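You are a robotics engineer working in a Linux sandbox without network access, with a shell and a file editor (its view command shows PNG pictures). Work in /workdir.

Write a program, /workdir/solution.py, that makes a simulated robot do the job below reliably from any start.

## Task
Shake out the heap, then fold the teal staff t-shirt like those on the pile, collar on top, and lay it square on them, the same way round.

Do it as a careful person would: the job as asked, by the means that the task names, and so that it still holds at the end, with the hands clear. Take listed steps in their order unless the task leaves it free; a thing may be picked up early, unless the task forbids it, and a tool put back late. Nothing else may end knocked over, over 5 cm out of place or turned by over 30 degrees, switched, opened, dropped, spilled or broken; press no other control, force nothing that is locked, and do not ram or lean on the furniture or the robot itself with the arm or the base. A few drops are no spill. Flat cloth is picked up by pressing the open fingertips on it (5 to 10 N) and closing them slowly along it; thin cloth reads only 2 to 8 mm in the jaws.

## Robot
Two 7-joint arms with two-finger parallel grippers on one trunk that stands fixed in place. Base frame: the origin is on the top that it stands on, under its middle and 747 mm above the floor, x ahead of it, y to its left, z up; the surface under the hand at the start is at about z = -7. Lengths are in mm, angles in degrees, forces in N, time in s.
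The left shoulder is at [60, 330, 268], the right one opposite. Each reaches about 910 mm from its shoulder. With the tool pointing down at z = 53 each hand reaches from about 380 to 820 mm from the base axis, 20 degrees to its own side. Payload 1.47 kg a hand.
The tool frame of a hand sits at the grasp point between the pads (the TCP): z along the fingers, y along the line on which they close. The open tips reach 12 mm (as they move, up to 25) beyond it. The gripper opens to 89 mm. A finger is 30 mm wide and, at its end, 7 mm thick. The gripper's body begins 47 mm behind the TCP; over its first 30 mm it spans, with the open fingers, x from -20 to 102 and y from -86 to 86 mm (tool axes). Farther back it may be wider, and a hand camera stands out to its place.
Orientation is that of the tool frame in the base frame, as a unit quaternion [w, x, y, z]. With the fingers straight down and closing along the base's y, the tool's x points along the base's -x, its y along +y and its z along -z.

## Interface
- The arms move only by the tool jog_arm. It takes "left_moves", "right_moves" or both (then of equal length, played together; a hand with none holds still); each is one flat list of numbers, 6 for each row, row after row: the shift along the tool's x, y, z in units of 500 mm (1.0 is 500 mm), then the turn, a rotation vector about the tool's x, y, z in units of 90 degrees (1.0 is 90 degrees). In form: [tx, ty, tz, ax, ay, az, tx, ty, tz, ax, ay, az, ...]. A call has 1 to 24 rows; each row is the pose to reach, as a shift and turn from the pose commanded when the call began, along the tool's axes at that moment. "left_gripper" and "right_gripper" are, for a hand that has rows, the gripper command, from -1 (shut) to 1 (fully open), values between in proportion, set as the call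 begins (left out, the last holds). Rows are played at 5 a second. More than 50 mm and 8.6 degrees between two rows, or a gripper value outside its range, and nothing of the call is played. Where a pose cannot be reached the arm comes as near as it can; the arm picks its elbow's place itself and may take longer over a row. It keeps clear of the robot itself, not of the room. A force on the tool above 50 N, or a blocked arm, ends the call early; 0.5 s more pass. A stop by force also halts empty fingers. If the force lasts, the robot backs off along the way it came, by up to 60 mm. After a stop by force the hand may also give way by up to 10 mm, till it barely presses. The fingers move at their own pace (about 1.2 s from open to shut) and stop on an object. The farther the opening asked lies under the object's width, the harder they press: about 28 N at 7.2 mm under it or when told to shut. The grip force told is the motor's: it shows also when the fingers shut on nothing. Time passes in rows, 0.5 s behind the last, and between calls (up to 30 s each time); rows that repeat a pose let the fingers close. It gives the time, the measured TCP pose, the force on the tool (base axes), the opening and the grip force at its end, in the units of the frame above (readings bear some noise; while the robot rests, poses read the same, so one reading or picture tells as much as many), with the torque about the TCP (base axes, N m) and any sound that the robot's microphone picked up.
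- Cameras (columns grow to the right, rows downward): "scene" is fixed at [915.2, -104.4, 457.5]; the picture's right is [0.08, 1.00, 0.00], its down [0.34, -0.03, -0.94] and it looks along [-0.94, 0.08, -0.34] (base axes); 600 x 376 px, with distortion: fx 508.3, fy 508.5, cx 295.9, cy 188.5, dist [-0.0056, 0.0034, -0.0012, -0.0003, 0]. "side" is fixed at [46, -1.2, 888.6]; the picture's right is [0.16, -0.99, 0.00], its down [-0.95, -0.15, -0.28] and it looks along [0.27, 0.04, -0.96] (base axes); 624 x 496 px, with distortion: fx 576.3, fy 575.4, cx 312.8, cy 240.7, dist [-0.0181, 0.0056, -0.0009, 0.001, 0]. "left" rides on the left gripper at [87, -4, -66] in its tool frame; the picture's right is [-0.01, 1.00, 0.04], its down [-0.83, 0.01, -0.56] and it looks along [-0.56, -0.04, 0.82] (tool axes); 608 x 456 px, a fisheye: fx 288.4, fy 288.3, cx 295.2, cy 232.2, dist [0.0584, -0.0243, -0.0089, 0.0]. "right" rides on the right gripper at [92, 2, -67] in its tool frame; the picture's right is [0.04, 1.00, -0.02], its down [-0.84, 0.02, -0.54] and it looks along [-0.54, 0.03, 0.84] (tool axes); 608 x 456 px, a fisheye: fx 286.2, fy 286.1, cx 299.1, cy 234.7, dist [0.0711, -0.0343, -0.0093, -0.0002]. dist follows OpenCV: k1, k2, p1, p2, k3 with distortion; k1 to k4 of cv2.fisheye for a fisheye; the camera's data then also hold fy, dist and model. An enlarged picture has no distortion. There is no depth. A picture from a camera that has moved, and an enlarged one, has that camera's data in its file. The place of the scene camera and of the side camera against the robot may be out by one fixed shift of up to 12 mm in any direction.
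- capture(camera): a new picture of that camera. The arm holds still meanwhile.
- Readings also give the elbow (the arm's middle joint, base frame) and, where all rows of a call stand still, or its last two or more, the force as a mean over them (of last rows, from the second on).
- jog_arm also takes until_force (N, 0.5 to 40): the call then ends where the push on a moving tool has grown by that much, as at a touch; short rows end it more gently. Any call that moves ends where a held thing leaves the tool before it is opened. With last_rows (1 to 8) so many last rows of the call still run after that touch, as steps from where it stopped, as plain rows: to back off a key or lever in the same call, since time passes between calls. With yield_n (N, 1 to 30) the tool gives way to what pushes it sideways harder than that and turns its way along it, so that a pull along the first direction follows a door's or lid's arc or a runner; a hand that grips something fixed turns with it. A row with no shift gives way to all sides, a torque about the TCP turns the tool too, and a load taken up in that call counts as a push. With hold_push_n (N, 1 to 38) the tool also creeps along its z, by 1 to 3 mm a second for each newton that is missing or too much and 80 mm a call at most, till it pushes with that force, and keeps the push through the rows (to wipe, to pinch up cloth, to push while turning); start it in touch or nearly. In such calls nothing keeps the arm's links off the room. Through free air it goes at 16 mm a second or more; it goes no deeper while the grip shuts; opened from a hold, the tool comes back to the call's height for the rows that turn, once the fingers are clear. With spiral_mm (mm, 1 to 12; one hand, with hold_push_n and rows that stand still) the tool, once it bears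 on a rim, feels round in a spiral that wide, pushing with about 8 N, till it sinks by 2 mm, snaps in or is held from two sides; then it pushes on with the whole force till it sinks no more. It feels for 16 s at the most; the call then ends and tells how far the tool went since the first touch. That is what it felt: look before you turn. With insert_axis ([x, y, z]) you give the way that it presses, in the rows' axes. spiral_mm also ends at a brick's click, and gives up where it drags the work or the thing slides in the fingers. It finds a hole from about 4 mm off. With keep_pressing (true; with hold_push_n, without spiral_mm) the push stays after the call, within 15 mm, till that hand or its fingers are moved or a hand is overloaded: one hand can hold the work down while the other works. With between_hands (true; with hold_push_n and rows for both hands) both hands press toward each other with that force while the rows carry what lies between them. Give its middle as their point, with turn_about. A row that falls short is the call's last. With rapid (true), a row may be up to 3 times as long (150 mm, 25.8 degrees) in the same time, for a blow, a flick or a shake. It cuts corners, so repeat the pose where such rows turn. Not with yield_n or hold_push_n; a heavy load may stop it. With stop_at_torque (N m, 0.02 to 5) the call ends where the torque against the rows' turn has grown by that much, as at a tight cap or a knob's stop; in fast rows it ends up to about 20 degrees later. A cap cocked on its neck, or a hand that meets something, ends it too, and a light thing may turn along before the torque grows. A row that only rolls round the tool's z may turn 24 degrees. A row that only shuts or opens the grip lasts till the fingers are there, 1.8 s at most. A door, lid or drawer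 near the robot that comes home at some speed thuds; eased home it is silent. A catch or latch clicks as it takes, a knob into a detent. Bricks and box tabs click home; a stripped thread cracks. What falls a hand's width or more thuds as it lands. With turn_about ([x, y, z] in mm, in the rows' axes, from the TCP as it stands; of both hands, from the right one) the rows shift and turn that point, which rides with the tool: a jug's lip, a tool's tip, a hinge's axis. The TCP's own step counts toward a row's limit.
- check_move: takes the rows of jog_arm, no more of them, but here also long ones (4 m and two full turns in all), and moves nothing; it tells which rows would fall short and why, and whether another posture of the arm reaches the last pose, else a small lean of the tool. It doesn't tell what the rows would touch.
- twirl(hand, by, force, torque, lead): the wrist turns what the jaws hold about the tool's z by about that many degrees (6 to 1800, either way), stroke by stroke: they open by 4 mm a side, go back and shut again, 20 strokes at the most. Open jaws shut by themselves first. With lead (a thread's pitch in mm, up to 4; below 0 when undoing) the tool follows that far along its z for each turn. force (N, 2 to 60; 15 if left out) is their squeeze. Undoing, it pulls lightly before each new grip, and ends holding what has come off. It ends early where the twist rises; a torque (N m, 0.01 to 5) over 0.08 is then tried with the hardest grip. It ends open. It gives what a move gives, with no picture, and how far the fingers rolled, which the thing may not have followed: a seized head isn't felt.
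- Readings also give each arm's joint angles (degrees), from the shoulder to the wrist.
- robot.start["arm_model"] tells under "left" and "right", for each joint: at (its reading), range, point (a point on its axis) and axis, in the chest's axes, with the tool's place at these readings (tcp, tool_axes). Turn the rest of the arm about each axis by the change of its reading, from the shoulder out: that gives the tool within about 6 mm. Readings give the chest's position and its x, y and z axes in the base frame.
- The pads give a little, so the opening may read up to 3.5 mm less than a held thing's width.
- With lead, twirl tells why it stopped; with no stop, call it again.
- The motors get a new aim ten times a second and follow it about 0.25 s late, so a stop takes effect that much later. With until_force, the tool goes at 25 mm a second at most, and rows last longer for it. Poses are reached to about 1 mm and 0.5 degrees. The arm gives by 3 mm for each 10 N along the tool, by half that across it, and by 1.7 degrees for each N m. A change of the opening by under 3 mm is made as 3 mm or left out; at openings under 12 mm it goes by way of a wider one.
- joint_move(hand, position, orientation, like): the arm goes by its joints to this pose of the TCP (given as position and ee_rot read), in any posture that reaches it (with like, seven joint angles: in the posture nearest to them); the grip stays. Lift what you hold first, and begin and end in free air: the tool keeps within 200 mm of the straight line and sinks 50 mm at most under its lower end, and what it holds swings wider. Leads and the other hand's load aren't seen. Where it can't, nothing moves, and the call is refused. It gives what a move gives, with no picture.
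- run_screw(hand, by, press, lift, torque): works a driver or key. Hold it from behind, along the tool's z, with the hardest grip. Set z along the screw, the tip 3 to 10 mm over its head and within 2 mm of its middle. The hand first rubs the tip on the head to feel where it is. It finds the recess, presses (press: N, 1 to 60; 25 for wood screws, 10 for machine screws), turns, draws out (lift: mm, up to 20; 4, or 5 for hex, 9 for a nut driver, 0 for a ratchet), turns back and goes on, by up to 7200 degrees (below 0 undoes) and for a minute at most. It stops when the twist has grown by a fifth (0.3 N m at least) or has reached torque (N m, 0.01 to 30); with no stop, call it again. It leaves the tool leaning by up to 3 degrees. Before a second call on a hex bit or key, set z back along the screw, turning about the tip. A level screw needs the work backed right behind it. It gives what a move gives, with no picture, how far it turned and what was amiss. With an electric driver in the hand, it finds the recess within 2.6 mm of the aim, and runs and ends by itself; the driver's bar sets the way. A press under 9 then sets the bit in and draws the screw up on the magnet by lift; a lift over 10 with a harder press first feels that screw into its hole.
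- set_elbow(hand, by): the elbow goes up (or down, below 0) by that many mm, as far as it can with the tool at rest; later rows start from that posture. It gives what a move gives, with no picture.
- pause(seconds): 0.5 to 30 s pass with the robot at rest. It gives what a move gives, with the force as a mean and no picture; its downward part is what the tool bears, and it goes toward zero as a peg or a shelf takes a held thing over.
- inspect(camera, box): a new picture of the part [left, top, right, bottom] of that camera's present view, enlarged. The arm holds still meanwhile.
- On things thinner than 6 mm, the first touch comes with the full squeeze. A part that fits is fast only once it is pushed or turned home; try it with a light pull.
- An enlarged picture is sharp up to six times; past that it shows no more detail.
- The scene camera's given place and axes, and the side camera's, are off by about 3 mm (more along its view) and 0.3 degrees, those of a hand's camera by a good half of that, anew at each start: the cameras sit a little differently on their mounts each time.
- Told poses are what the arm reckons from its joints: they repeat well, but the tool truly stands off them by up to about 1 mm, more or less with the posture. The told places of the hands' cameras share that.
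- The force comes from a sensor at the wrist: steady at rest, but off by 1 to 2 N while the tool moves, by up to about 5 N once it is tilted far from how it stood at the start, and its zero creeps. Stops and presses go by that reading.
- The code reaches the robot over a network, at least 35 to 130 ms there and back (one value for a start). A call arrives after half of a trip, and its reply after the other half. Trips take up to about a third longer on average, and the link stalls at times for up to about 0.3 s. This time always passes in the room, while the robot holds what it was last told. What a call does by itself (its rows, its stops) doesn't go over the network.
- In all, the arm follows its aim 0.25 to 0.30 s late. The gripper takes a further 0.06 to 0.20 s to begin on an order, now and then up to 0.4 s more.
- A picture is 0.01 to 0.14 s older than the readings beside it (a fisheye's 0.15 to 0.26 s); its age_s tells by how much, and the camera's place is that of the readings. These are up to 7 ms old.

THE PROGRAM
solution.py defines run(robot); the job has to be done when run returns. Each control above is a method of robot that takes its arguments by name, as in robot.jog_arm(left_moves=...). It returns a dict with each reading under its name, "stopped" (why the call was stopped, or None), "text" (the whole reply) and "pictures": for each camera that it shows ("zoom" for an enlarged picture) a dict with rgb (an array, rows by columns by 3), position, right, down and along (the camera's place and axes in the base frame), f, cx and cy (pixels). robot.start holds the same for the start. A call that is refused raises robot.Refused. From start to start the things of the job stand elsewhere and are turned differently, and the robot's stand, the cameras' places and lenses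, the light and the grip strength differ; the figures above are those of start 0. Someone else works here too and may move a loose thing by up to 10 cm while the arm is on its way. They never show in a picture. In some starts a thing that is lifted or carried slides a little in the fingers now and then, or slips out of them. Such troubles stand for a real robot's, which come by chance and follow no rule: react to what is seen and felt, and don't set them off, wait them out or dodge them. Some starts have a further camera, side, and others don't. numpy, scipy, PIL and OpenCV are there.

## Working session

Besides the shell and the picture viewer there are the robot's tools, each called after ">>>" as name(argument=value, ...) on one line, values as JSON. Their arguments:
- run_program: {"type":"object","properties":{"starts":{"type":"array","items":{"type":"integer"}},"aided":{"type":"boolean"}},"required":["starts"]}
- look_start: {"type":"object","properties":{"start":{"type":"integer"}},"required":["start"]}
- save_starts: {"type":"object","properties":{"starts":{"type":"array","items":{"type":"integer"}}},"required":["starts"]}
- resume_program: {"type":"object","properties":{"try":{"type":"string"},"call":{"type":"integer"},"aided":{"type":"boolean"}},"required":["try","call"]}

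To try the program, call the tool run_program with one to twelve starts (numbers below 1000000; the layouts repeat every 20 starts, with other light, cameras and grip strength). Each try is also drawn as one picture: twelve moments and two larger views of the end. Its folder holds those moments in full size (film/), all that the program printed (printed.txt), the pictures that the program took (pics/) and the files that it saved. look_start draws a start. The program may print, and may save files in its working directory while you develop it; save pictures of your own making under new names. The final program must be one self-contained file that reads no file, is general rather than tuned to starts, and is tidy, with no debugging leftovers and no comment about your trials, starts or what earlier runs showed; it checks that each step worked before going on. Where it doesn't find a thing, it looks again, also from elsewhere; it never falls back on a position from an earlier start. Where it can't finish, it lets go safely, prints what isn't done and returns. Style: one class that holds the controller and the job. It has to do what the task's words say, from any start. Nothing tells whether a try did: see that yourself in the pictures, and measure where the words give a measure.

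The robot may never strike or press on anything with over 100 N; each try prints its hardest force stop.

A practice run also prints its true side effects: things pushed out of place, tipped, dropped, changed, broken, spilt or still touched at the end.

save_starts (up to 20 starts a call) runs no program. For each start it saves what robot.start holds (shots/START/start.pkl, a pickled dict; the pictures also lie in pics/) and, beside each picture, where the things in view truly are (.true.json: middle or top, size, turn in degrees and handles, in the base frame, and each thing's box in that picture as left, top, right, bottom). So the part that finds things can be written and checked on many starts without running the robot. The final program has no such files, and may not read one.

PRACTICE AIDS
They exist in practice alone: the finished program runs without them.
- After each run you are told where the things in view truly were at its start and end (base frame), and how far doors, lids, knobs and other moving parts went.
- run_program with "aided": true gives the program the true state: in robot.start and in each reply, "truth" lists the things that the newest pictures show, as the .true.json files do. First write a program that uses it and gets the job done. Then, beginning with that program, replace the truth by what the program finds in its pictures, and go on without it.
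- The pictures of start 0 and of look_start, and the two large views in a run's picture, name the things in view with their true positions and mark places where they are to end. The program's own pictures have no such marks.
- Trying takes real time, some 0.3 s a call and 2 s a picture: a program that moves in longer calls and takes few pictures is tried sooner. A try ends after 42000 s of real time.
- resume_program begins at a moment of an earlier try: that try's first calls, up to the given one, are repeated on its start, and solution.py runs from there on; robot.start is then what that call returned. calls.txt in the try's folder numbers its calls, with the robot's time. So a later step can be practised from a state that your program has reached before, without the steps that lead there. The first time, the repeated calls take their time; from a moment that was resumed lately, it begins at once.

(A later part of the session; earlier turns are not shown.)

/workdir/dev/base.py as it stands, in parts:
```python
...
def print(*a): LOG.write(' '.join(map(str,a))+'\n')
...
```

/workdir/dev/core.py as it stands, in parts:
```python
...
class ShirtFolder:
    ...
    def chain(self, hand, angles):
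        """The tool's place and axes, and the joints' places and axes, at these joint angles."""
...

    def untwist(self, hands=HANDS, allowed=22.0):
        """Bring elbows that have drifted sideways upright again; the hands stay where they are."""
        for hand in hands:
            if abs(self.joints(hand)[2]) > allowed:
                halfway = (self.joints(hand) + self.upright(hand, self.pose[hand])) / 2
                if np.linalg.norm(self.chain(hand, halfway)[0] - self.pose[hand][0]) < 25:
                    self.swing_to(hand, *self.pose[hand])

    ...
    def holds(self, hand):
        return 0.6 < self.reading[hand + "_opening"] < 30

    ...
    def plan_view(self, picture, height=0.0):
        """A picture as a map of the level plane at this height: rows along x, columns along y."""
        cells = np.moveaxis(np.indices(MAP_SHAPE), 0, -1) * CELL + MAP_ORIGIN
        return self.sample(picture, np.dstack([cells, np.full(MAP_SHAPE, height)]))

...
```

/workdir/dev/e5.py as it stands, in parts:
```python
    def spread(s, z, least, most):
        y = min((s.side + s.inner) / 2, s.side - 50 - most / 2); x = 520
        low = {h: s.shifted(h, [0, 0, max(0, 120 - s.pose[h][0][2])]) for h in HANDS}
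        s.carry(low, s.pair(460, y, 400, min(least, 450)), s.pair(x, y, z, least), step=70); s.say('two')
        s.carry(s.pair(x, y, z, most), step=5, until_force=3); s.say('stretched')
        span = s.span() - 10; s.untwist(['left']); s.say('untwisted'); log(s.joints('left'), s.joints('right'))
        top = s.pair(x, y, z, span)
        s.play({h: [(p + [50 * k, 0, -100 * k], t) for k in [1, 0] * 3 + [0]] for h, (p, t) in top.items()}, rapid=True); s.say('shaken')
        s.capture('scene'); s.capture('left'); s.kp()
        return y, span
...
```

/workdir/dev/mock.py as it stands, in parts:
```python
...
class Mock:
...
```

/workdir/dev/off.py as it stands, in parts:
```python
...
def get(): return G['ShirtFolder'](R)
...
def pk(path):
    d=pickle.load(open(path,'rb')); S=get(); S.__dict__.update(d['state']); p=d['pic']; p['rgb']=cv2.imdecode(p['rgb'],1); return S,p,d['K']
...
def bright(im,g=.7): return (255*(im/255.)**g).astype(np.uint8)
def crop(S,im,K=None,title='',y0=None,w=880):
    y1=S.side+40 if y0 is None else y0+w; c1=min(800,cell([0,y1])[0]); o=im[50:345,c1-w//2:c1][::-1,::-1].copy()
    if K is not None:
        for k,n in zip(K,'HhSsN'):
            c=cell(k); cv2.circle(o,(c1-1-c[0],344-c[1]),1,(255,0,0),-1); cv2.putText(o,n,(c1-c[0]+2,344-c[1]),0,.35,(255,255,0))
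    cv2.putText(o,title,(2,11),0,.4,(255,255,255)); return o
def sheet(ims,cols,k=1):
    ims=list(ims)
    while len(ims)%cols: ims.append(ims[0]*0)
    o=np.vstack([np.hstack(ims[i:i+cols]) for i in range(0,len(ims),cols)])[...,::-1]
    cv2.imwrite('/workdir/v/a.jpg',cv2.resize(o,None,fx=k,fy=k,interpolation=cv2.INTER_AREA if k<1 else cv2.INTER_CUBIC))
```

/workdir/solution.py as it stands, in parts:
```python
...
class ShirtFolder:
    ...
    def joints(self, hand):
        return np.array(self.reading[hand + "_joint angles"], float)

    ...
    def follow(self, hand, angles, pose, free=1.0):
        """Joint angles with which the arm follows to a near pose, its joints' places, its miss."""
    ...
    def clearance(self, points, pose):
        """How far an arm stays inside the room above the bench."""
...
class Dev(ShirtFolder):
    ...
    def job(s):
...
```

View /workdir/v/a.jpg

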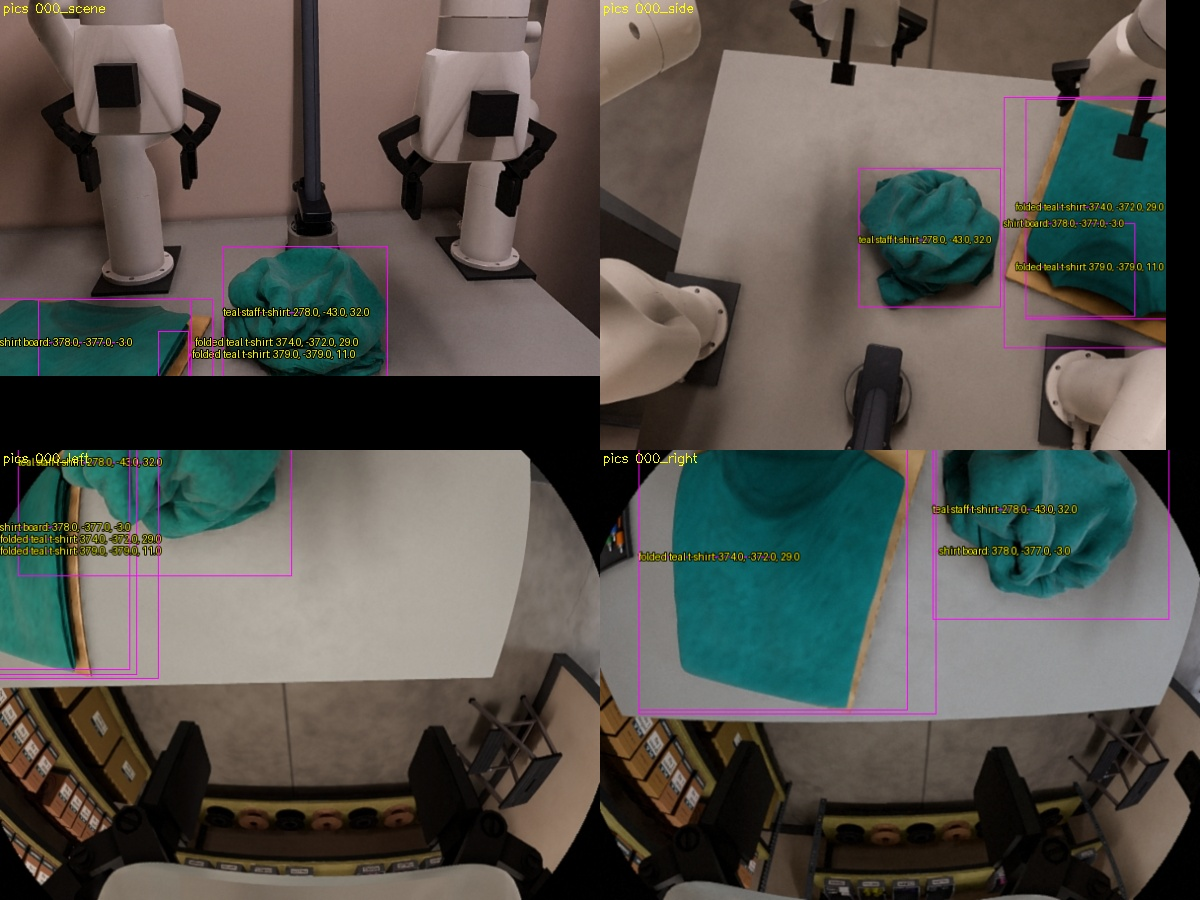

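```bash
cd /workdir && sed -i "s/s.untwist(\['left'\]); s.say('untwisted')/s.untwist(); s.say('untwisted')/" dev/e5.py && sed -i 's/allowed=22.0/allowed=18.0/' dev/core.py && cat dev/core.py dev/job1.py dev/hooks.py dev/e5.py > solution.py && time python dev/mock.py; for n in 0 9; do Q=1 python dev/mock.py $n | tail -4; done
```

```text
0 t 76 gap (78, 22) j3 38 | [#43 1s t=76] Trouble('the left arm has no room at [393. 151. 386.]') L[450,96,490] F[0.0,0.0,0.0] o89 R[450,-387,490] F[0.0,0.0,0
1 t 133 gap (45, 43) j3 41 | [#78 2s t=133] end L[450,242,490] F[0.0,0.0,0.0] o89 R[450,-259,490] F[0.0,0.0,0.0] o89
2 t 136 gap (40, 44) j3 55 | [#79 2s t=136] end L[450,294,490] F[0.0,0.0,0.0] o89 R[450,-206,490] F[0.0,0.0,0.0] o89
3 t 130 gap (26, 43) j3 42 | [#77 2s t=130] end L[450,181,490] F[0.0,0.0,0.0] o89 R[450,-288,490] F[0.0,0.0,0.0] o89
4 t 133 gap (39, 44) j3 50 | [#78 2s t=133] end L[450,274,490] F[0.0,0.0,0.0] o89 R[450,-204,490] F[0.0,0.0,0.0] o89
5 t 135 gap (47, 44) j3 47 | [#79 2s t=135] end L[450,277,490] F[0.0,0.0,0.0] o89 R[450,-216,490] F[0.0,0.0,0.0] o89
6 t 135 gap (40, 44) j3 49 | [#78 2s t=135] end L[450,267,490] F[0.0,0.0,0.0] o89 R[450,-206,490] F[0.0,0.0,0.0] o89
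7 t 134 gap (51, 44) j3 46 | [#78 2s t=134] end L[450,283,490] F[0.0,0.0,0.0] o89 R[450,-179,490] F[0.0,0.0,0.0] o89
8 t 138 gap (39, 44) j3 54 | [#80 2s t=138] end L[450,289,490] F[0.0,0.0,0.0] o89 R[450,-201,490] F[0.0,0.0,0.0] o89
9 t 76 gap (85, 40) j3 44 | [#43 1s t=76] Trouble('the left arm has no room at [368. 160. 340.]') L[450,62,490] F[0.0,0.0,0.0] o89 R[450,-460,490] F[0.0,0.0,0
10 t 133 gap (29, 44) j3 48 | [#78 2s t=133] end L[450,252,490] F[0.0,0.0,0.0] o89 R[450,-207,490] F[0.0,0.0,0.0] o89
11 t 133 gap (57, 43) j3 56 | [#78 2s t=133] end L[450,271,490] F[0.0,0.0,0.0] o89 R[450,-229,490] F[0.0,0.0,0.0] o89
12 t 135 gap (30, 44) j3 50 | [#79 2s t=135] end L[450,279,490] F[0.0,0.0,0.0] o89 R[450,-213,490] F[0.0,0.0,0.0] o89
13 t 135 gap (71, 44) j3 46 | [#79 2s t=135] end L[450,303,490] F[0.0,0.0,0.0] o89 R[450,-189,490] F[0.0,0.0,0.0] o89
14 t 135 gap (44, 43) j3 43 | [#78 2s t=135] end L[450,246,490] F[0.0,0.0,0.0] o89 R[450,-228,490] F[0.0,0.0,0.0] o89
15 t 134 gap (42, 44) j3 49 | [#78 2s t=134] end L[450,277,490] F[0.0,0.0,0.0] o89 R[450,-209,490] F[0.0,0.0,0.0] o89
16 t 136 gap (42, 44) j3 52 | [#79 2s t=136] end L[450,297,490] F[0.0,0.0,0.0] o89 R[450,-220,490] F[0.0,0.0,0.0] o89
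17 t 133 gap (55, 43) j3 48 | [#78 2s t=133] end L[450,261,490] F[0.0,0.0,0.0] o89 R[450,-235,490] F[0.0,0.0,0.0] o89
18 t 134 gap (35, 43) j3 53 | [#78 2s t=134] end L[450,251,490] F[0.0,0.0,0.0] o89 R[450,-244,490] F[0.0,0.0,0.0] o89
19 t 74 gap (70, 22) j3 38 | [#42 1s t=74] Trouble('the left arm has no room at [267. 344.  54.]') L[450,167,490] F[0.0,0.0,0.0] o89 R[450,-296,490] F[0.0,0.0,
38 (78, 22) ([252, 305, 103], [1, -20, 7, 158, 2, 68, -82]) ([270, -120, 103], [19, -22, 28, 159, 14, 45, -58])
39 (78, 22) ([252, 305, 103], [1, -20, 7, 158, 2, 68, -82]) ([270, -120, 103], [19, -22, 28, 159, 14, 45, -58])
40 (78, 22) ([446, 115, 483], [-10, -6, 38, 81, 1, 99, 30]) ([466, -368, 483], [-15, -12, 7, 88, 3, 98, -10])
0 t 76 gap (78, 22) j3 38 | [#43 1s t=76] Trouble('the left arm has no room at [393. 151. 386.]') L[450,96,490] F[0.0,0.0,0.0] o89 R[450,-387,490] F[0.0,0.0,0
38 (88, 38) ([256, 309, 108], [0, -20, 6, 157, 2, 69, -84]) ([271, -201, 108], [13, -21, 19, 156, 7, 60, -66])
39 (88, 38) ([256, 309, 108], [0, -20, 6, 157, 2, 69, -84]) ([271, -201, 108], [13, -21, 19, 156, 7, 60, -66])
40 (85, 40) ([448, 74, 488], [-7, 2, 44, 73, -5, 101, 37]) ([463, -447, 488], [-17, -9, 0, 84, 2, 99, -19])
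9 t 76 gap (85, 40) j3 44 | [#43 1s t=76] Trouble('the left arm has no room at [368. 160. 340.]') L[450,62,490] F[0.0,0.0,0.0] o89 R[450,-460,490] F[0.0,0.0,0
real	0m45.659s
user	0m42.831s
sys	0m3.047s
```

```bash
cd /workdir && python - <<'E'
s=open('dev/core.py').read()
s=s.replace("""                if np.linalg.norm(self.chain(hand, halfway)[0] - self.pose[hand][0]) < 25:
""","""                stray = np.linalg.norm(self.chain(hand, halfway)[0] - self.pose[hand][0])
                if stray < (25 if self.holds(hand) else 120):
""")
open('dev/core.py','w').write(s)
E
cat dev/core.py dev/job1.py dev/hooks.py dev/e5.py > solution.py && python dev/mock.py 0 9 19; Q=1 python dev/mock.py 19 | tail -4
```

```text
0 t 76 gap (78, 22) j3 38 | [#43 2s t=76] Trouble('the left arm has no room at [393. 151. 386.]') L[450,96,490] F[0.0,0.0,0.0] o89 R[450,-387,490] F[0.0,0.0,0
9 t 76 gap (85, 40) j3 44 | [#43 1s t=76] Trouble('the left arm has no room at [368. 160. 340.]') L[450,62,490] F[0.0,0.0,0.0] o89 R[450,-460,490] F[0.0,0.0,0
19 t 74 gap (70, 22) j3 38 | [#42 1s t=74] Trouble('the left arm has no room at [267. 344.  54.]') L[450,167,490] F[0.0,0.0,0.0] o89 R[450,-296,490] F[0.0,0.0,
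37 (70, 22) ([265, 366, 104], [-9, -19, 0, 157, 0, 66, -100]) ([265, -62, 104], [32, -14, 21, 154, 8, 40, -43])
38 (70, 22) ([265, 366, 104], [-9, -19, 0, 157, 0, 66, -100]) ([265, -62, 104], [32, -14, 21, 154, 8, 40, -43])
39 (70, 22) ([450, 167, 484], [-18, -11, 35, 85, 4, 98, 18]) ([450, -296, 484], [2, -15, 3, 91, 0, 98, 4])
19 t 74 gap (70, 22) j3 38 | [#42 2s t=74] Trouble('the left arm has no room at [267. 344.  54.]') L[450,167,490] F[0.0,0.0,0.0] o89 R[450,-296,490] F[0.0,0.0,
```

```bash
cd /workdir && cat > /tmp/d.py <<'E'
import sys,os,runpy,numpy as np
sys.path.insert(0,'/workdir/dev'); import mock
os.chdir('/tmp/mock'); G={}; exec(open('/workdir/solution.py').read(),G)
for n in (0,9,19):
    m=mock.Mock(n); s=G['Dev'](m)
    old=s.rehearse; last={}
    def reh(h,path,angles=None):
        r=old(h,path,angles)
        if r[0]:
            a=s.joints(h)
            for p in path:
                a,P,miss=s.follow(h,a,p); print(p[0].round(),a.round(),round(s.clearance(P,p)),P[3].round(),P[4].round())
        return r
    s.rehearse=reh
    try: s.job()
    except Exception as e: print(e,s.side)
E
python /tmp/d.py
```

```text
[421. 124. 437.] [ 31. -16.  -2. 101.  -2.  90.  16.] 19 [ 51. 345. 571.] [336. 170. 677.]
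[393. 151. 386.] [ 33. -23.  -5. 116.  -2.  85.   0.] -7 [ 21. 371. 565.] [318. 196. 628.]
[370. 173. 343.] [ 35. -23.  -8. 120.  -2.  89. -13.] -9 [ 26. 373. 565.] [331. 202. 597.]
[345. 197. 298.] [ 36. -22. -12. 126.  -2.  91. -27.] -11 [ 31. 375. 566.] [341. 210. 557.]
[320. 221. 252.] [ 38. -22. -15. 133.  -3.  90. -42.] -13 [ 36. 377. 566.] [346. 222. 509.]
[294. 246. 204.] [ 39. -21. -20. 141.  -4.  87. -58.] -16 [ 41. 380. 566.] [343. 240. 457.]
[267. 272. 154.] [ 39. -21. -25. 150.  -7.  81. -75.] -21 [ 41. 385. 565.] [329. 265. 404.]
[267. 272.  99.] [ 36. -31. -24. 166. -13.  60. -72.] -48 [ -0. 412. 550.] [265. 288. 357.]
[267. 272.  54.] [ 27. -37. -24. 181. -25.  36. -68.] -51 [-37. 415. 537.] [204. 311. 303.]
the left arm has no room at [393. 151. 386.] 384.0
[421.  96. 437.] [ 35. -12.  -2.  97.  -2.  90.  19.] 37 [ 63. 335. 568.] [338. 145. 676.]
[392. 131. 384.] [ 36. -22.  -5. 114.  -2.  84.   2.] 4 [ 24. 368. 562.] [314. 181. 625.]
[368. 160. 340.] [ 37. -23.  -8. 120.  -2.  87. -12.] -3 [ 23. 375. 560.] [322. 194. 592.]
[344. 188. 296.] [ 39. -22. -12. 126.  -3.  89. -26.] -5 [ 28. 377. 561.] [333. 205. 553.]
[319. 218. 250.] [ 40. -22. -16. 132.  -3.  90. -42.] -7 [ 33. 379. 561.] [341. 220. 507.]
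[293. 249. 203.] [ 40. -22. -21. 140.  -5.  87. -58.] -11 [ 36. 383. 561.] [341. 244. 456.]
[267. 280. 154.] [ 40. -22. -27. 149.  -7.  82. -76.] -18 [ 36. 390. 559.] [330. 276. 405.]
[267. 280.  99.] [ 36. -32. -26. 165. -14.  61. -72.] -45 [ -7. 417. 544.] [265. 297. 357.]
[267. 280.  54.] [ 27. -38. -26. 181. -26.  38. -69.] -46 [-46. 418. 529.] [201. 318. 301.]
the left arm has no room at [368. 160. 340.] 392.0
[421. 195. 437.] [ 25. -19.  -3. 104.  -2.  90.   6.] 73 [ 19. 352. 568.] [330. 229. 676.]
[395. 221. 389.] [ 26. -23.  -7. 114.  -2.  89.  -9.] 56 [  1. 366. 564.] [325. 250. 636.]
[371. 244. 345.] [ 28. -23. -10. 119.  -2.  92. -23.] 60 [  6. 369. 564.] [339. 263. 600.]
[346. 268. 299.] [ 29. -22. -15. 125.  -3.  93. -39.] 63 [ 11. 372. 565.] [350. 280. 557.]
[320. 293. 252.] [ 30. -22. -20. 133.  -4.  92. -55.] 59 [ 13. 377. 564.] [352. 302. 508.]
[294. 318. 203.] [ 30. -22. -26. 141.  -6.  87. -73.] 54 [ 15. 382. 564.] [345. 329. 456.]
[267. 344. 154.] [ 29. -23. -32. 149.  -9.  80. -91.] 45 [  9. 391. 561.] [323. 362. 406.]
[267. 344.  98.] [ 25. -32. -32. 165. -17.  59. -87.] 20 [-34. 404. 547.] [258. 362. 356.]
[267. 344.  54.] [ 15. -36. -31. 180. -31.  36. -82.] -7 [-64. 392. 537.] [194. 364. 301.]
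the left arm has no room at [267. 344.  54.] 456.0
```

>>> run_program(starts=[1,2,3,4,5,6,7,8,12,13,14,19], aided=true)

```text
start 1: the program ran to its end; ended at 65 s after 27 calls; force stops 0; side effects: staff tee is still touched; picture: runs/007_start1/film.png
truly, at the start (base frame, mm): teal staff t-shirt middle [302.0, 123.0, 33.0], its own corners (two of the hem, then the upper outer ends) [[229.0, 224.0, -2.0], [227.0, 165.0, 18.0], [182.0, 204.0, 6.0], [370.0, 174.0, -6.0]], the middle of its top edge [260.0, 6.0, -2.0], 14% lying open; folded teal t-shirt middle [345.0, -284.0, 29.0]
truly, at the end (base frame, mm): teal staff t-shirt middle [410.0, -123.0, 171.0], its own corners (two of the hem, then the upper outer ends) [[375.0, -183.0, 487.0], [395.0, -208.0, 426.0], [489.0, -75.0, -6.0], [512.0, -138.0, 2.0]], the middle of its top edge [393.0, 72.0, 8.0], 14% lying open

start 2: the program ran to its end; ended at 37 s after 17 calls; force stops 0; side effects: staff tee is still touched; picture: runs/007_start2/film.png
truly, at the start (base frame, mm): teal staff t-shirt middle [282.0, 173.0, 43.0], its own corners (two of the hem, then the upper outer ends) [[268.0, 266.0, 3.0], [301.0, 164.0, 1.0], [152.0, 246.0, 11.0], [337.0, 246.0, 1.0]], the middle of its top edge [257.0, 62.0, 4.0], 12% lying open; folded teal t-shirt middle [368.0, -188.0, 36.0]; folded teal t-shirt middle [375.0, -193.0, 17.0]; shirt board middle [373.0, -191.0, 4.0], turned 99.0 degrees
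truly, at the end (base frame, mm): teal staff t-shirt middle [442.0, 432.0, 335.0], its own corners (two of the hem, then the upper outer ends) [[459.0, 383.0, 283.0], [458.0, 337.0, 130.0], [432.0, 486.0, 60.0], [473.0, 395.0, 290.0]], the middle of its top edge [451.0, 445.0, 224.0], 8% lying open; folded teal t-shirt middle [368.0, -188.0, 36.0]; folded teal t-shirt middle [375.0, -193.0, 17.0]; shirt board middle [373.0, -191.0, 4.0], turned 99.0 degrees

start 3: the program ran to its end; ended at 36 s after 17 calls; force stops 0; side effects: staff tee is still touched; picture: runs/007_start3/film.png
truly, at the start (base frame, mm): teal staff t-shirt middle [299.0, 49.0, 32.0], its own corners (two of the hem, then the upper outer ends) [[298.0, 99.0, -6.0], [312.0, -7.0, -6.0], [167.0, 128.0, -6.0], [362.0, 66.0, -6.0]], the middle of its top edge [191.0, 17.0, -6.0], 14% lying open; folded teal t-shirt middle [333.0, -317.0, 29.0]; folded teal t-shirt middle [339.0, -323.0, 10.0]; shirt board middle [337.0, -321.0, -3.0], turned 88.0 degrees
truly, at the end (base frame, mm): teal staff t-shirt middle [426.0, 280.0, 311.0], its own corners (two of the hem, then the upper outer ends) [[435.0, 289.0, 257.0], [489.0, 315.0, 138.0], [398.0, 275.0, 83.0], [454.0, 274.0, 159.0]], the middle of its top edge [404.0, 301.0, 183.0], 7% lying open; folded teal t-shirt middle [333.0, -317.0, 29.0]; folded teal t-shirt middle [339.0, -323.0, 10.0]; shirt board middle [337.0, -321.0, -3.0], turned 88.0 degrees

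start 4: the program ran to its end; ended at 39 s after 17 calls; force stops 0; side effects: staff tee is still touched; picture: runs/007_start4/film.png
truly, at the start (base frame, mm): teal staff t-shirt middle [300.0, 123.0, 35.0], its own corners (two of the hem, then the upper outer ends) [[297.0, 217.0, -5.0], [318.0, 111.0, -7.0], [179.0, 209.0, 3.0], [363.0, 189.0, -8.0]], the middle of its top edge [263.0, 15.0, -4.0], 12% lying open; folded teal t-shirt middle [337.0, -216.0, 27.0]; folded teal t-shirt middle [343.0, -222.0, 8.0]; shirt board middle [341.0, -220.0, -5.0], turned 88.0 degrees
truly, at the end (base frame, mm): teal staff t-shirt middle [491.0, 374.0, 329.0], its own corners (two of the hem, then the upper outer ends) [[491.0, 353.0, 285.0], [408.0, 324.0, 132.0], [562.0, 386.0, 63.0], [496.0, 367.0, 278.0]], the middle of its top edge [474.0, 422.0, 217.0], 10% lying open; folded teal t-shirt middle [337.0, -216.0, 27.0]; folded teal t-shirt middle [343.0, -222.0, 8.0]; shirt board middle [341.0, -220.0, -5.0], turned 88.0 degrees

start 5: the program ran to its end; ended at 96 s after 41 calls; force stops 0; side effects: none; picture: runs/007_start5/film.png
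truly, at the start (base frame, mm): teal staff t-shirt middle [263.0, 171.0, 36.0], its own corners (two of the hem, then the upper outer ends) [[272.0, 268.0, 0.0], [310.0, 161.0, 0.0], [158.0, 235.0, 12.0], [352.0, 233.0, -1.0]], the middle of its top edge [261.0, 44.0, 3.0], 14% lying open; folded teal t-shirt middle [356.0, -216.0, 35.0]; folded teal t-shirt middle [362.0, -222.0, 16.0]; shirt board middle [361.0, -220.0, 2.0], turned 84.0 degrees
truly, at the end (base frame, mm): teal staff t-shirt middle [284.0, 262.0, 23.0], its own corners (two of the hem, then the upper outer ends) [[320.0, -7.0, 1.0], [207.0, 2.0, 25.0], [427.0, 286.0, 4.0], [236.0, 460.0, 0.0]], the middle of its top edge [300.0, 507.0, 23.0], 26% lying open

start 6: the program ran to its end; ended at 37 s after 17 calls; force stops 0; side effects: staff tee is still touched; picture: runs/007_start6/film.png
truly, at the start (base frame, mm): teal staff t-shirt middle [288.0, 114.0, 37.0], its own corners (two of the hem, then the upper outer ends) [[286.0, 208.0, -3.0], [305.0, 102.0, -5.0], [168.0, 203.0, 5.0], [352.0, 178.0, -5.0]], the middle of its top edge [249.0, 7.0, -2.0], 12% lying open; folded teal t-shirt middle [362.0, -224.0, 30.0]; folded teal t-shirt middle [368.0, -230.0, 11.0]; shirt board middle [367.0, -228.0, -2.0], turned 88.0 degrees
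truly, at the end (base frame, mm): teal staff t-shirt middle [506.0, 354.0, 334.0], its own corners (two of the hem, then the upper outer ends) [[503.0, 326.0, 291.0], [438.0, 324.0, 138.0], [550.0, 366.0, 59.0], [511.0, 318.0, 308.0]], the middle of its top edge [481.0, 398.0, 205.0], 8% lying open; folded teal t-shirt middle [362.0, -224.0, 30.0]; folded teal t-shirt middle [368.0, -230.0, 11.0]; shirt board middle [367.0, -228.0, -2.0], turned 88.0 degrees

start 7: the program ran to its end; ended at 164 s after 76 calls; force stops 0; side effects: none; picture: runs/007_start7/film.png
truly, at the start (base frame, mm): teal staff t-shirt middle [248.0, 117.0, 42.0], its own corners (two of the hem, then the upper outer ends) [[252.0, 23.0, 2.0], [230.0, 128.0, 0.0], [369.0, 31.0, 10.0], [186.0, 51.0, -1.0]], the middle of its top edge [285.0, 224.0, 3.0], 12% lying open; folded teal t-shirt middle [362.0, -194.0, 34.0]; folded teal t-shirt middle [368.0, -200.0, 15.0]; shirt board middle [366.0, -198.0, 2.0], turned 87.0 degrees
truly, at the end (base frame, mm): teal staff t-shirt middle [477.0, 267.0, 7.0], its own corners (two of the hem, then the upper outer ends) [[611.0, 19.0, -30.0], [633.0, 484.0, -27.0], [551.0, 532.0, 9.0], [479.0, 90.0, -1.0]], the middle of its top edge [637.0, 253.0, -33.0], 45% lying open

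start 8: the program ran to its end; ended at 156 s after 76 calls; force stops 0; side effects: none; picture: runs/007_start8/film.png
truly, at the start (base frame, mm): teal staff t-shirt middle [195.0, 172.0, 42.0], its own corners (two of the hem, then the upper outer ends) [[209.0, 80.0, 1.0], [176.0, 182.0, -1.0], [325.0, 101.0, 10.0], [140.0, 100.0, -1.0]], the middle of its top edge [219.0, 284.0, 2.0], 12% lying open; folded teal t-shirt middle [351.0, -177.0, 34.0]; folded teal t-shirt middle [358.0, -182.0, 15.0]; shirt board middle [356.0, -180.0, 2.0], turned 94.0 degrees
truly, at the end (base frame, mm): teal staff t-shirt middle [424.0, 347.0, 7.0], its own corners (two of the hem, then the upper outer ends) [[581.0, 103.0, -10.0], [542.0, 567.0, -48.0], [390.0, 628.0, 1.0], [492.0, 68.0, 7.0]], the middle of its top edge [567.0, 387.0, -52.0], 45% lying open

start 12: the program ran to its end; ended at 112 s after 45 calls; force stops 0; side effects: staff tee is still touched; picture: runs/007_start12/film.png
truly, at the start (base frame, mm): teal staff t-shirt middle [224.0, 148.0, 42.0], its own corners (two of the hem, then the upper outer ends) [[238.0, 55.0, 2.0], [205.0, 158.0, 0.0], [354.0, 76.0, 10.0], [169.0, 76.0, -1.0]], the middle of its top edge [249.0, 259.0, 3.0], 12% lying open; folded teal t-shirt middle [372.0, -193.0, 34.0]; folded teal t-shirt middle [379.0, -198.0, 15.0]; shirt board middle [377.0, -197.0, 2.0], turned 97.0 degrees
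truly, at the end (base frame, mm): teal staff t-shirt middle [490.0, 560.0, 294.0], its own corners (two of the hem, then the upper outer ends) [[447.0, 626.0, -85.0], [565.0, 508.0, 64.0], [521.0, 499.0, 546.0], [460.0, 524.0, 98.0]], the middle of its top edge [538.0, 466.0, 451.0], 9% lying open

start 13: the program ran to its end; ended at 115 s after 46 calls; force stops 0; side effects: staff tee is still touched; picture: runs/007_start13/film.png
truly, at the start (base frame, mm): teal staff t-shirt middle [264.0, 192.0, 34.0], its own corners (two of the hem, then the upper outer ends) [[263.0, 269.0, -7.0], [284.0, 156.0, -6.0], [119.0, 181.0, -6.0], [331.0, 239.0, -8.0]], the middle of its top edge [230.0, 61.0, -4.0], 14% lying open; folded teal t-shirt middle [337.0, -201.0, 28.0]; folded teal t-shirt middle [343.0, -207.0, 9.0]; shirt board middle [342.0, -205.0, -4.0], turned 87.0 degrees
truly, at the end (base frame, mm): teal staff t-shirt middle [389.0, 316.0, 73.0], its own corners (two of the hem, then the upper outer ends) [[342.0, 82.0, 0.0], [382.0, 178.0, 29.0], [474.0, 402.0, 331.0], [284.0, 288.0, -5.0]], the middle of its top edge [393.0, 463.0, 24.0], 20% lying open; folded teal t-shirt middle [337.0, -201.0, 28.0]; folded teal t-shirt middle [343.0, -207.0, 9.0]; shirt board middle [342.0, -205.0, -4.0], turned 87.0 degrees

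start 14: the program ran to its end; ended at 37 s after 17 calls; force stops 0; side effects: staff tee is still touched; picture: runs/007_start14/film.png
truly, at the start (base frame, mm): teal staff t-shirt middle [290.0, 120.0, 31.0], its own corners (two of the hem, then the upper outer ends) [[310.0, 212.0, -7.0], [247.0, 137.0, 10.0], [190.0, 206.0, 2.0], [373.0, 178.0, -8.0]], the middle of its top edge [263.0, 10.0, -5.0], 12% lying open; folded teal t-shirt middle [361.0, -254.0, 27.0]
truly, at the end (base frame, mm): teal staff t-shirt middle [500.0, 326.0, 334.0], its own corners (two of the hem, then the upper outer ends) [[519.0, 272.0, 284.0], [436.0, 299.0, 140.0], [567.0, 376.0, 68.0], [486.0, 280.0, 309.0]], the middle of its top edge [494.0, 349.0, 196.0], 10% lying open; folded teal t-shirt middle [361.0, -254.0, 27.0]; folded teal t-shirt middle [367.0, -260.0, 8.0]; shirt board middle [365.0, -258.0, -5.0], turned 81.0 degrees

start 19: the program ran to its end; ended at 157 s after 73 calls; force stops 0; side effects: none; picture: runs/007_start19/film.png
truly, at the start (base frame, mm): teal staff t-shirt middle [241.0, 3.0, 38.0], its own corners (two of the hem, then the upper outer ends) [[246.0, -90.0, -2.0], [223.0, 14.0, -4.0], [364.0, -80.0, 6.0], [180.0, -64.0, -5.0]], the middle of its top edge [275.0, 112.0, -1.0], 12% lying open; folded teal t-shirt middle [351.0, -296.0, 30.0]; folded teal t-shirt middle [357.0, -302.0, 11.0]; shirt board middle [355.0, -300.0, -2.0], turned 90.0 degrees
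truly, at the end (base frame, mm): teal staff t-shirt middle [452.0, 179.0, 3.0], its own corners (two of the hem, then the upper outer ends) [[607.0, -84.0, -7.0], [591.0, 385.0, -5.0], [481.0, 476.0, -14.0], [453.0, -90.0, -5.0]], the middle of its top edge [611.0, 202.0, -4.0], 47% lying open
```

```bash
cd /workdir; for n in 7 2; do echo == $n; cat runs/007_start$n/log.txt; done; for n in 1 3 4 5 12 13; do echo == $n; tail -1 runs/007_start$n/log.txt; done
```

```text
== 7
606.0 586.0 -23.005883753366817 [ 0.  0. -1.] {'middle': array([ 385., -179.]), 'angle': np.float64(0.8477163455578353), 'length': np.float64(334.8971608524834), 'width': np.float64(266.84354362974034), 'fill': np.float64(0.9411062172855245), 'height': 45.0}
[#7 17s t=17] surveyed L[451,282,489] F[0.4,-0.2,0.2] o88.8 R[450,-180,490] F[-0.1,-0.2,0.1] o88.8
[#9 23s t=19] over L[369,80,54] F[0.7,-0.5,0.7] o55.9 R[450,-180,490] F[-0.1,-0.3,0.2] o88.8
[#10 84s t=22] pressed L[370,81,29] F[0.1,0.0,0.5] o55.9 R[450,-180,490] F[-0.1,-0.1,0.2] o88.8
[#11 173s t=24] pinched L[371,79,26] F[-0.4,-1.5,6.0] o7.0 R[450,-180,490] F[-0.2,-0.1,0.1] o88.8
[#12 296s t=28] high L[418,89,917] F[-0.7,0.3,-2.2] o6.7 R[470,-244,259] F[-0.3,0.6,0.5] o88.8
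[#14 382s t=31] shaken L[425,86,916] F[1.6,0.2,-2.5] o6.7 R[470,-244,259] F[-0.4,0.3,0.1] o88.8
[#15 385s t=31] length 737.6 L[425,86,916] F[1.6,0.2,-2.5] o6.7 R[470,-244,259] F[-0.4,0.3,0.1] o88.8
[#16 522s t=36] trailed L[436,408,512] F[0.0,-0.4,-0.9] o6.3 R[449,-3,380] F[-0.3,-0.2,0.0] o88.8
[#18 583s t=38] over L[436,408,512] F[0.1,-0.4,-0.8] o6.3 R[401,189,56] F[-0.3,0.2,0.6] o55.9
[#19 658s t=41] pressed L[436,408,512] F[0.1,-0.3,-0.8] o6.3 R[402,189,25] F[-0.2,-0.1,0.2] o55.9
[#20 745s t=44] pinched L[436,408,512] F[0.0,-0.3,-0.9] o6.3 R[403,190,26] F[0.1,-1.3,7.0] o4.8
   HHSSN [[393,169,16],[297,321,3],[455,405,480],[316,193,17],[458,387,205]] 0.13 512
[#22 922s t=50] high L[559,435,201] F[-0.6,-0.2,0.3] o88.8 R[402,189,856] F[0.1,0.7,-1.1] o4.8
[#24 973s t=53] shaken L[560,435,201] F[-0.4,0.2,-0.1] o88.8 R[403,193,853] F[1.0,2.1,-2.6] o4.8
[#25 976s t=53] length 697.4 L[560,435,201] F[-0.4,0.2,-0.1] o88.8 R[403,193,853] F[1.0,2.1,-2.6] o4.8
[#26 1054s t=58] trailed L[450,280,381] F[0.1,0.0,0.0] o88.8 R[416,-132,475] F[-0.3,-0.0,-0.8] o4.8
[#28 1104s t=61] over L[398,244,54] F[0.0,-0.2,0.5] o55.9 R[416,-132,475] F[-0.2,-0.0,-0.7] o4.8
[#29 1142s t=63] pressed L[398,244,31] F[0.0,-0.2,0.3] o55.9 R[416,-132,475] F[-0.3,-0.1,-0.6] o4.8
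[#30 1189s t=66] pinched L[400,244,28] F[0.3,-0.4,5.9] o4.8 R[416,-132,475] F[-0.4,-0.0,-0.7] o4.8
   HHSSN [[396,-141,466],[401,-15,122],[414,257,0],[443,-22,0],[405,190,19]] 0.15 482
[#31 1290s t=70] two L[518,457,618] F[0.0,-0.5,-0.7] o4.8 R[519,-65,619] F[-0.2,0.4,-0.6] o4.4
[#32 1409s t=74] stretched L[521,534,619] F[0.1,-1.1,-0.7] o4.4 R[519,-145,620] F[-0.3,0.7,-0.3] o4.4
[#33 1466s t=76] untwisted L[520,536,620] F[0.2,-1.1,-0.7] o4.4 R[519,-145,620] F[-0.3,0.7,-0.4] o4.4
[ -15.    2.   -6.   59.    0.   88. -113.] [ 11.  -0.   8.  59.   0.  95. -68.]
[#34 1545s t=79] shaken L[520,531,620] F[0.1,-1.2,-0.8] o4.4 R[519,-140,620] F[-0.1,0.3,-0.4] o4.4
   HHSSN [[521,-160,609],[512,201,498],[541,551,590],[498,268,265],[538,487,575]] 0.19 626
[#37 1675s t=84] laid L[265,496,111] F[-0.4,0.2,0.2] o4.1 R[265,35,111] F[-0.4,-0.2,0.1] o4.4
   HHSSN [[284,96,85],[246,218,44],[290,521,14],[416,265,0],[280,479,51]] 0.22 85
[#44 1754s t=96] over L[291,499,54] F[-0.3,0.1,0.6] o55.9 R[397,274,55] F[-0.5,-0.0,0.1] o55.5
[#45 1810s t=98] pressed L[292,499,39] F[-0.1,-0.3,1.8] o55.9 R[397,274,24] F[-0.5,0.1,0.6] o55.5
[#46 1982s t=104] pinched L[292,499,35] F[-0.9,0.9,5.9] o6.7 R[398,275,26] F[-0.6,-1.8,5.8] o5.2
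[#47 2137s t=110] two L[519,475,617] F[0.0,-0.8,-0.7] o3.7 R[519,-104,616] F[-0.1,0.6,-0.2] o3.7
[#48 2185s t=112] stretched L[520,502,618] F[0.2,-3.5,-0.5] o3.7 R[519,-131,618] F[-0.4,2.7,-0.3] o3.7
[#49 2208s t=114] untwisted L[520,501,618] F[0.1,-2.9,-0.5] o3.7 R[519,-132,618] F[-0.3,2.7,-0.1] o3.7
[   9.    1.  -27.   60.    1.   90. -110.] [ 15.  -0.   6.  60.   0.  94. -66.]
[#50 2252s t=116] shaken L[519,498,622] F[-0.2,-2.5,-0.4] o3.7 R[519,-126,623] F[-0.6,1.6,-0.2] o3.7
   HHSSN [[512,34,96],[485,491,137],[525,454,596],[531,-140,596],[559,216,471]] 0.14 625
[#53 2357s t=121] laid L[265,496,110] F[-0.2,-0.2,0.2] o3.7 R[268,35,107] F[-0.3,-0.1,0.3] o3.7
   HHSSN [[563,35,5],[503,496,1],[264,499,42],[292,11,40],[354,248,5]] 0.48 74
[#58 2403s t=130] over L[486,472,55] F[-0.2,-0.0,0.1] o55.9 R[542,51,54] F[-0.4,-0.0,0.2] o55.9
[#59 2441s t=133] pressed L[486,472,32] F[0.0,-0.8,0.6] o55.9 R[543,51,27] F[-0.6,-0.0,0.2] o55.9
[#60 2558s t=139] pinched L[487,473,26] F[-1.3,-0.9,6.4] o3.3 R[542,53,28] F[-1.3,0.5,5.7] o4.1
[#61 2621s t=142] two L[519,470,717] F[-0.1,-0.1,-1.0] o3.3 R[519,94,718] F[-0.3,0.2,-0.4] o3.7
[#62 2669s t=145] stretched L[520,514,720] F[0.2,-2.8,-0.3] o3.3 R[518,50,718] F[-0.4,2.7,-0.6] o3.7
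[#63 2686s t=146] untwisted L[519,514,719] F[0.1,-3.1,-0.2] o3.3 R[519,51,719] F[0.1,2.7,-0.4] o3.7
[  -3.   -5.  -14.   60.   -2.   74. -110.] [ 36.   4.   3.  57.  -2.  62. -49.]
[#64 2720s t=149] shaken L[519,509,720] F[0.6,-1.4,-0.4] o3.3 R[522,55,719] F[-0.1,1.8,-0.8] o3.7
   HHSSN [[541,52,698],[541,532,717],[527,546,166],[498,97,180],[517,276,63]] 0.1 731
[#67 2789s t=154] half laid L[287,504,358] F[-0.6,-0.3,-0.5] o3.3 R[286,55,360] F[-0.1,0.7,-0.2] o3.7
   HHSSN [[288,35,337],[290,521,327],[527,555,11],[471,111,0],[630,278,-25]] 0.46 356
[#71 2861s t=159] folded L[606,501,52] F[-0.1,-0.4,0.3] o3.3 R[605,55,50] F[-0.6,0.5,0.1] o3.7
   HHSSN [[610,45,-29],[612,510,-26],[528,555,10],[475,110,0],[626,279,-32]] 0.45 47
[#76 2898s t=163] end L[446,291,492] F[-0.1,0.2,0.3] o88.8 R[451,-178,489] F[-0.4,-0.0,0.2] o88.8
== 2
612.0 598.0 -36.29114340573196 [0. 0. 1.] {'middle': array([ 372., -210.]), 'angle': np.float64(6.0859368291712155), 'length': np.float64(335.0759652687253), 'width': np.float64(268.93394786488057), 'fill': np.float64(0.9504902264344275), 'height': 45.0}
[#7 16s t=16] surveyed L[450,281,490] F[0.0,0.3,-0.2] o88.8 R[449,-210,490] F[-0.4,0.3,0.4] o88.8
[#9 35s t=18] over L[355,226,54] F[0.3,0.4,0.5] o55.9 R[449,-210,490] F[-0.1,0.2,0.1] o88.8
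[#10 137s t=21] pressed L[356,226,38] F[0.0,0.3,1.6] o55.9 R[449,-210,490] F[0.1,0.1,0.1] o88.8
[#11 272s t=24] pinched L[358,226,34] F[0.3,0.7,6.2] o8.5 R[449,-210,490] F[-0.1,0.1,0.2] o88.8
[#12 444s t=28] high L[418,74,918] F[-0.4,0.1,-0.7] o7.6 R[469,-257,260] F[0.5,1.2,0.3] o88.8
[#14 599s t=32] shaken L[422,73,919] F[-0.3,0.5,-1.0] o7.6 R[469,-257,260] F[0.5,1.2,0.3] o88.8
[#15 602s t=32] length 750.0 L[422,73,919] F[-0.3,0.5,-1.0] o7.6 R[469,-257,260] F[0.5,1.2,0.3] o88.8
[#16 790s t=37] trailed L[441,393,520] F[-0.3,0.2,-1.6] o7.1 R[449,-17,380] F[-0.3,0.0,0.2] o88.8
s()}, step=80, grip=dict.fromkeys(spots, width))
               ^^^^^^^^^^^^^^^^^^^^^^^^^^^^^^^^^^^^^^^^^^^^^^^^^^^^^^^^^^^^^^^^^^^^^^^^^^^^^^^^^^^^^^^^
  File "solution.py", line 248, in move
    return self.play(self.route(goals, step, step / 5 if step > 48 else 7.5), **options)
           ~~~~~~~~~^^^^^^^^^^^^^^^^^^^^^^^^^^^^^^^^^^^^^^^^^^^^^^^^^^^^^^^^^^^^^^^^^^^^
  File "solution.py", line 163, in play
    raise Trouble(fault)
<run_path>.Trouble: the right hand can't reach [449. 466. 134.]

[#17 793s t=37] Trouble("the right hand can't reach [449. 466. 134.]") L[441,393,520] F[-0.3,0.2,-1.6] o7.1 R[449,-17,380] F[-0.3,0.0,0.2] o88.8
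== 1
[#27 1342s t=65] Trouble("the left hand can't reach [ 419. -464.  129.]") L[450,279,380] F[0.1,-0.2,0.0] o88.8 R[416,-131,525] F[-0.1,0.1,-0.9] o6.4
== 3
[#17 662s t=36] Trouble("the right hand can't reach [320. 399.  54.]") L[436,320,524] F[-0.0,0.1,-1.3] o7.9 R[450,-90,380] F[0.0,-0.2,-0.2] o88.7
== 4
[#17 827s t=39] Trouble("the right hand can't reach [527. 504. 154.]") L[441,393,519] F[0.0,-0.3,-1.6] o7.7 R[449,-18,380] F[0.3,0.0,0.1] o88.7
== 5
[#41 1936s t=95] Trouble('the left arm has no room at [242. 439.  54.]') L[449,275,490] F[-0.1,-0.1,0.4] o88.8 R[449,-217,490] F[-0.3,0.1,-0.1] o88.8
== 12
[#45 2269s t=112] Trouble('stopped in row 22 (right hand): the held thing left the tool; the commanded pose is now the measured one') L[517,480,610] F[0.0,0.3,-1.5] o6.4 R[520,-96,607] F[-0.1,0.2,-0.6] o0.0
== 13
[#46 2129s t=115] Trouble('stopped in row 14 (right hand): the held thing left the tool; the commanded pose is now the measured one') L[447,460,375] F[0.0,-0.5,-0.7] o3.1 R[442,38,375] F[-0.2,-0.5,0.2] o0.0
```

View /workdir/runs/007_start7/film.png

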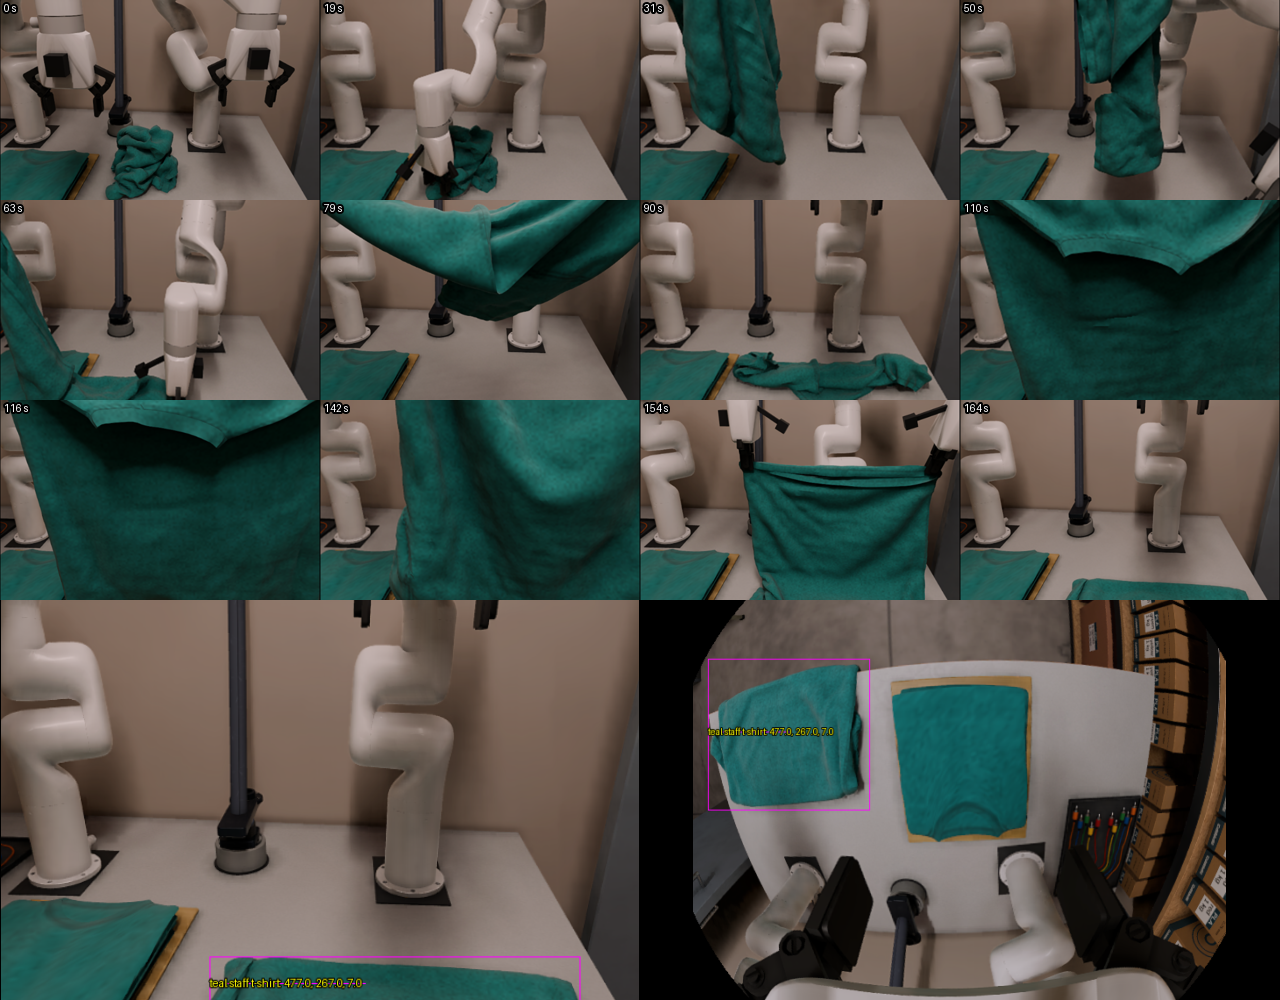

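```bash
cd /workdir
ls runs/007_start7/*.pkl; cat > dev/pv.py <<'E'
"""plan views of saved pictures: python dev/pv.py cols scale files"""
from off import *
ims=[]
for f in sys.argv[3:]:
    S,p,K=pk(f); ims.append(crop(S,bright(S.plan_view(p,float(os.environ.get('H',5)))),K,f.replace('runs/','')[:-4]))
sheet(ims,int(sys.argv[1]),float(sys.argv[2]))
E
python dev/pv.py 3 1 $(for n in 7 8 19; do ls runs/007_start$n/p*_left.pkl | tail -7 | sed -n '1p;3p;7p' ; done; ) ; for n in 7 8 19; do ls runs/007_start$n/p*_left.pkl | xargs -n1 basename | tr '\n' ' '; echo; done
```

```text
runs/007_start7/p003_left.pkl
runs/007_start7/p006_right.pkl
runs/007_start7/p008_left.pkl
runs/007_start7/p013_right.pkl
runs/007_start7/p015_right.pkl
runs/007_start7/p017_right.pkl
runs/007_start7/p023_left.pkl
runs/007_start7/p025_left.pkl
runs/007_start7/p027_left.pkl
runs/007_start7/p035_scene.pkl
runs/007_start7/p036_left.pkl
runs/007_start7/p042_right.pkl
runs/007_start7/p043_left.pkl
runs/007_start7/p051_scene.pkl
runs/007_start7/p052_left.pkl
runs/007_start7/p056_right.pkl
runs/007_start7/p057_left.pkl
runs/007_start7/p065_scene.pkl
runs/007_start7/p066_left.pkl
runs/007_start7/p068_scene.pkl
runs/007_start7/p069_right.pkl
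runs/007_start7/p070_left.pkl
runs/007_start7/p074_scene.pkl
runs/007_start7/p075_right.pkl
runs/007_start7/p076_left.pkl
p003_left.pkl p008_left.pkl p023_left.pkl p025_left.pkl p027_left.pkl p036_left.pkl p043_left.pkl p052_left.pkl p057_left.pkl p066_left.pkl p070_left.pkl p076_left.pkl 
p003_left.pkl p008_left.pkl p023_left.pkl p025_left.pkl p027_left.pkl p036_left.pkl p042_left.pkl p051_left.pkl p056_left.pkl p066_left.pkl p070_left.pkl p076_left.pkl 
p003_left.pkl p008_left.pkl p023_left.pkl p025_left.pkl p027_left.pkl p035_left.pkl p041_left.pkl p050_left.pkl p055_left.pkl p063_left.pkl p067_left.pkl p073_left.pkl 
```

```bash
cd /workdir && python dev/pv.py 3 1.1 runs/007_start7/p0{43,57,76}_left.pkl runs/007_start8/p0{42,56,76}_left.pkl runs/007_start19/p0{41,55,73}_left.pkl $(for n in 5 12 13; do ls runs/007_start$n/p*_left.pkl | tail -1; done)
```

```text
(no output)
```

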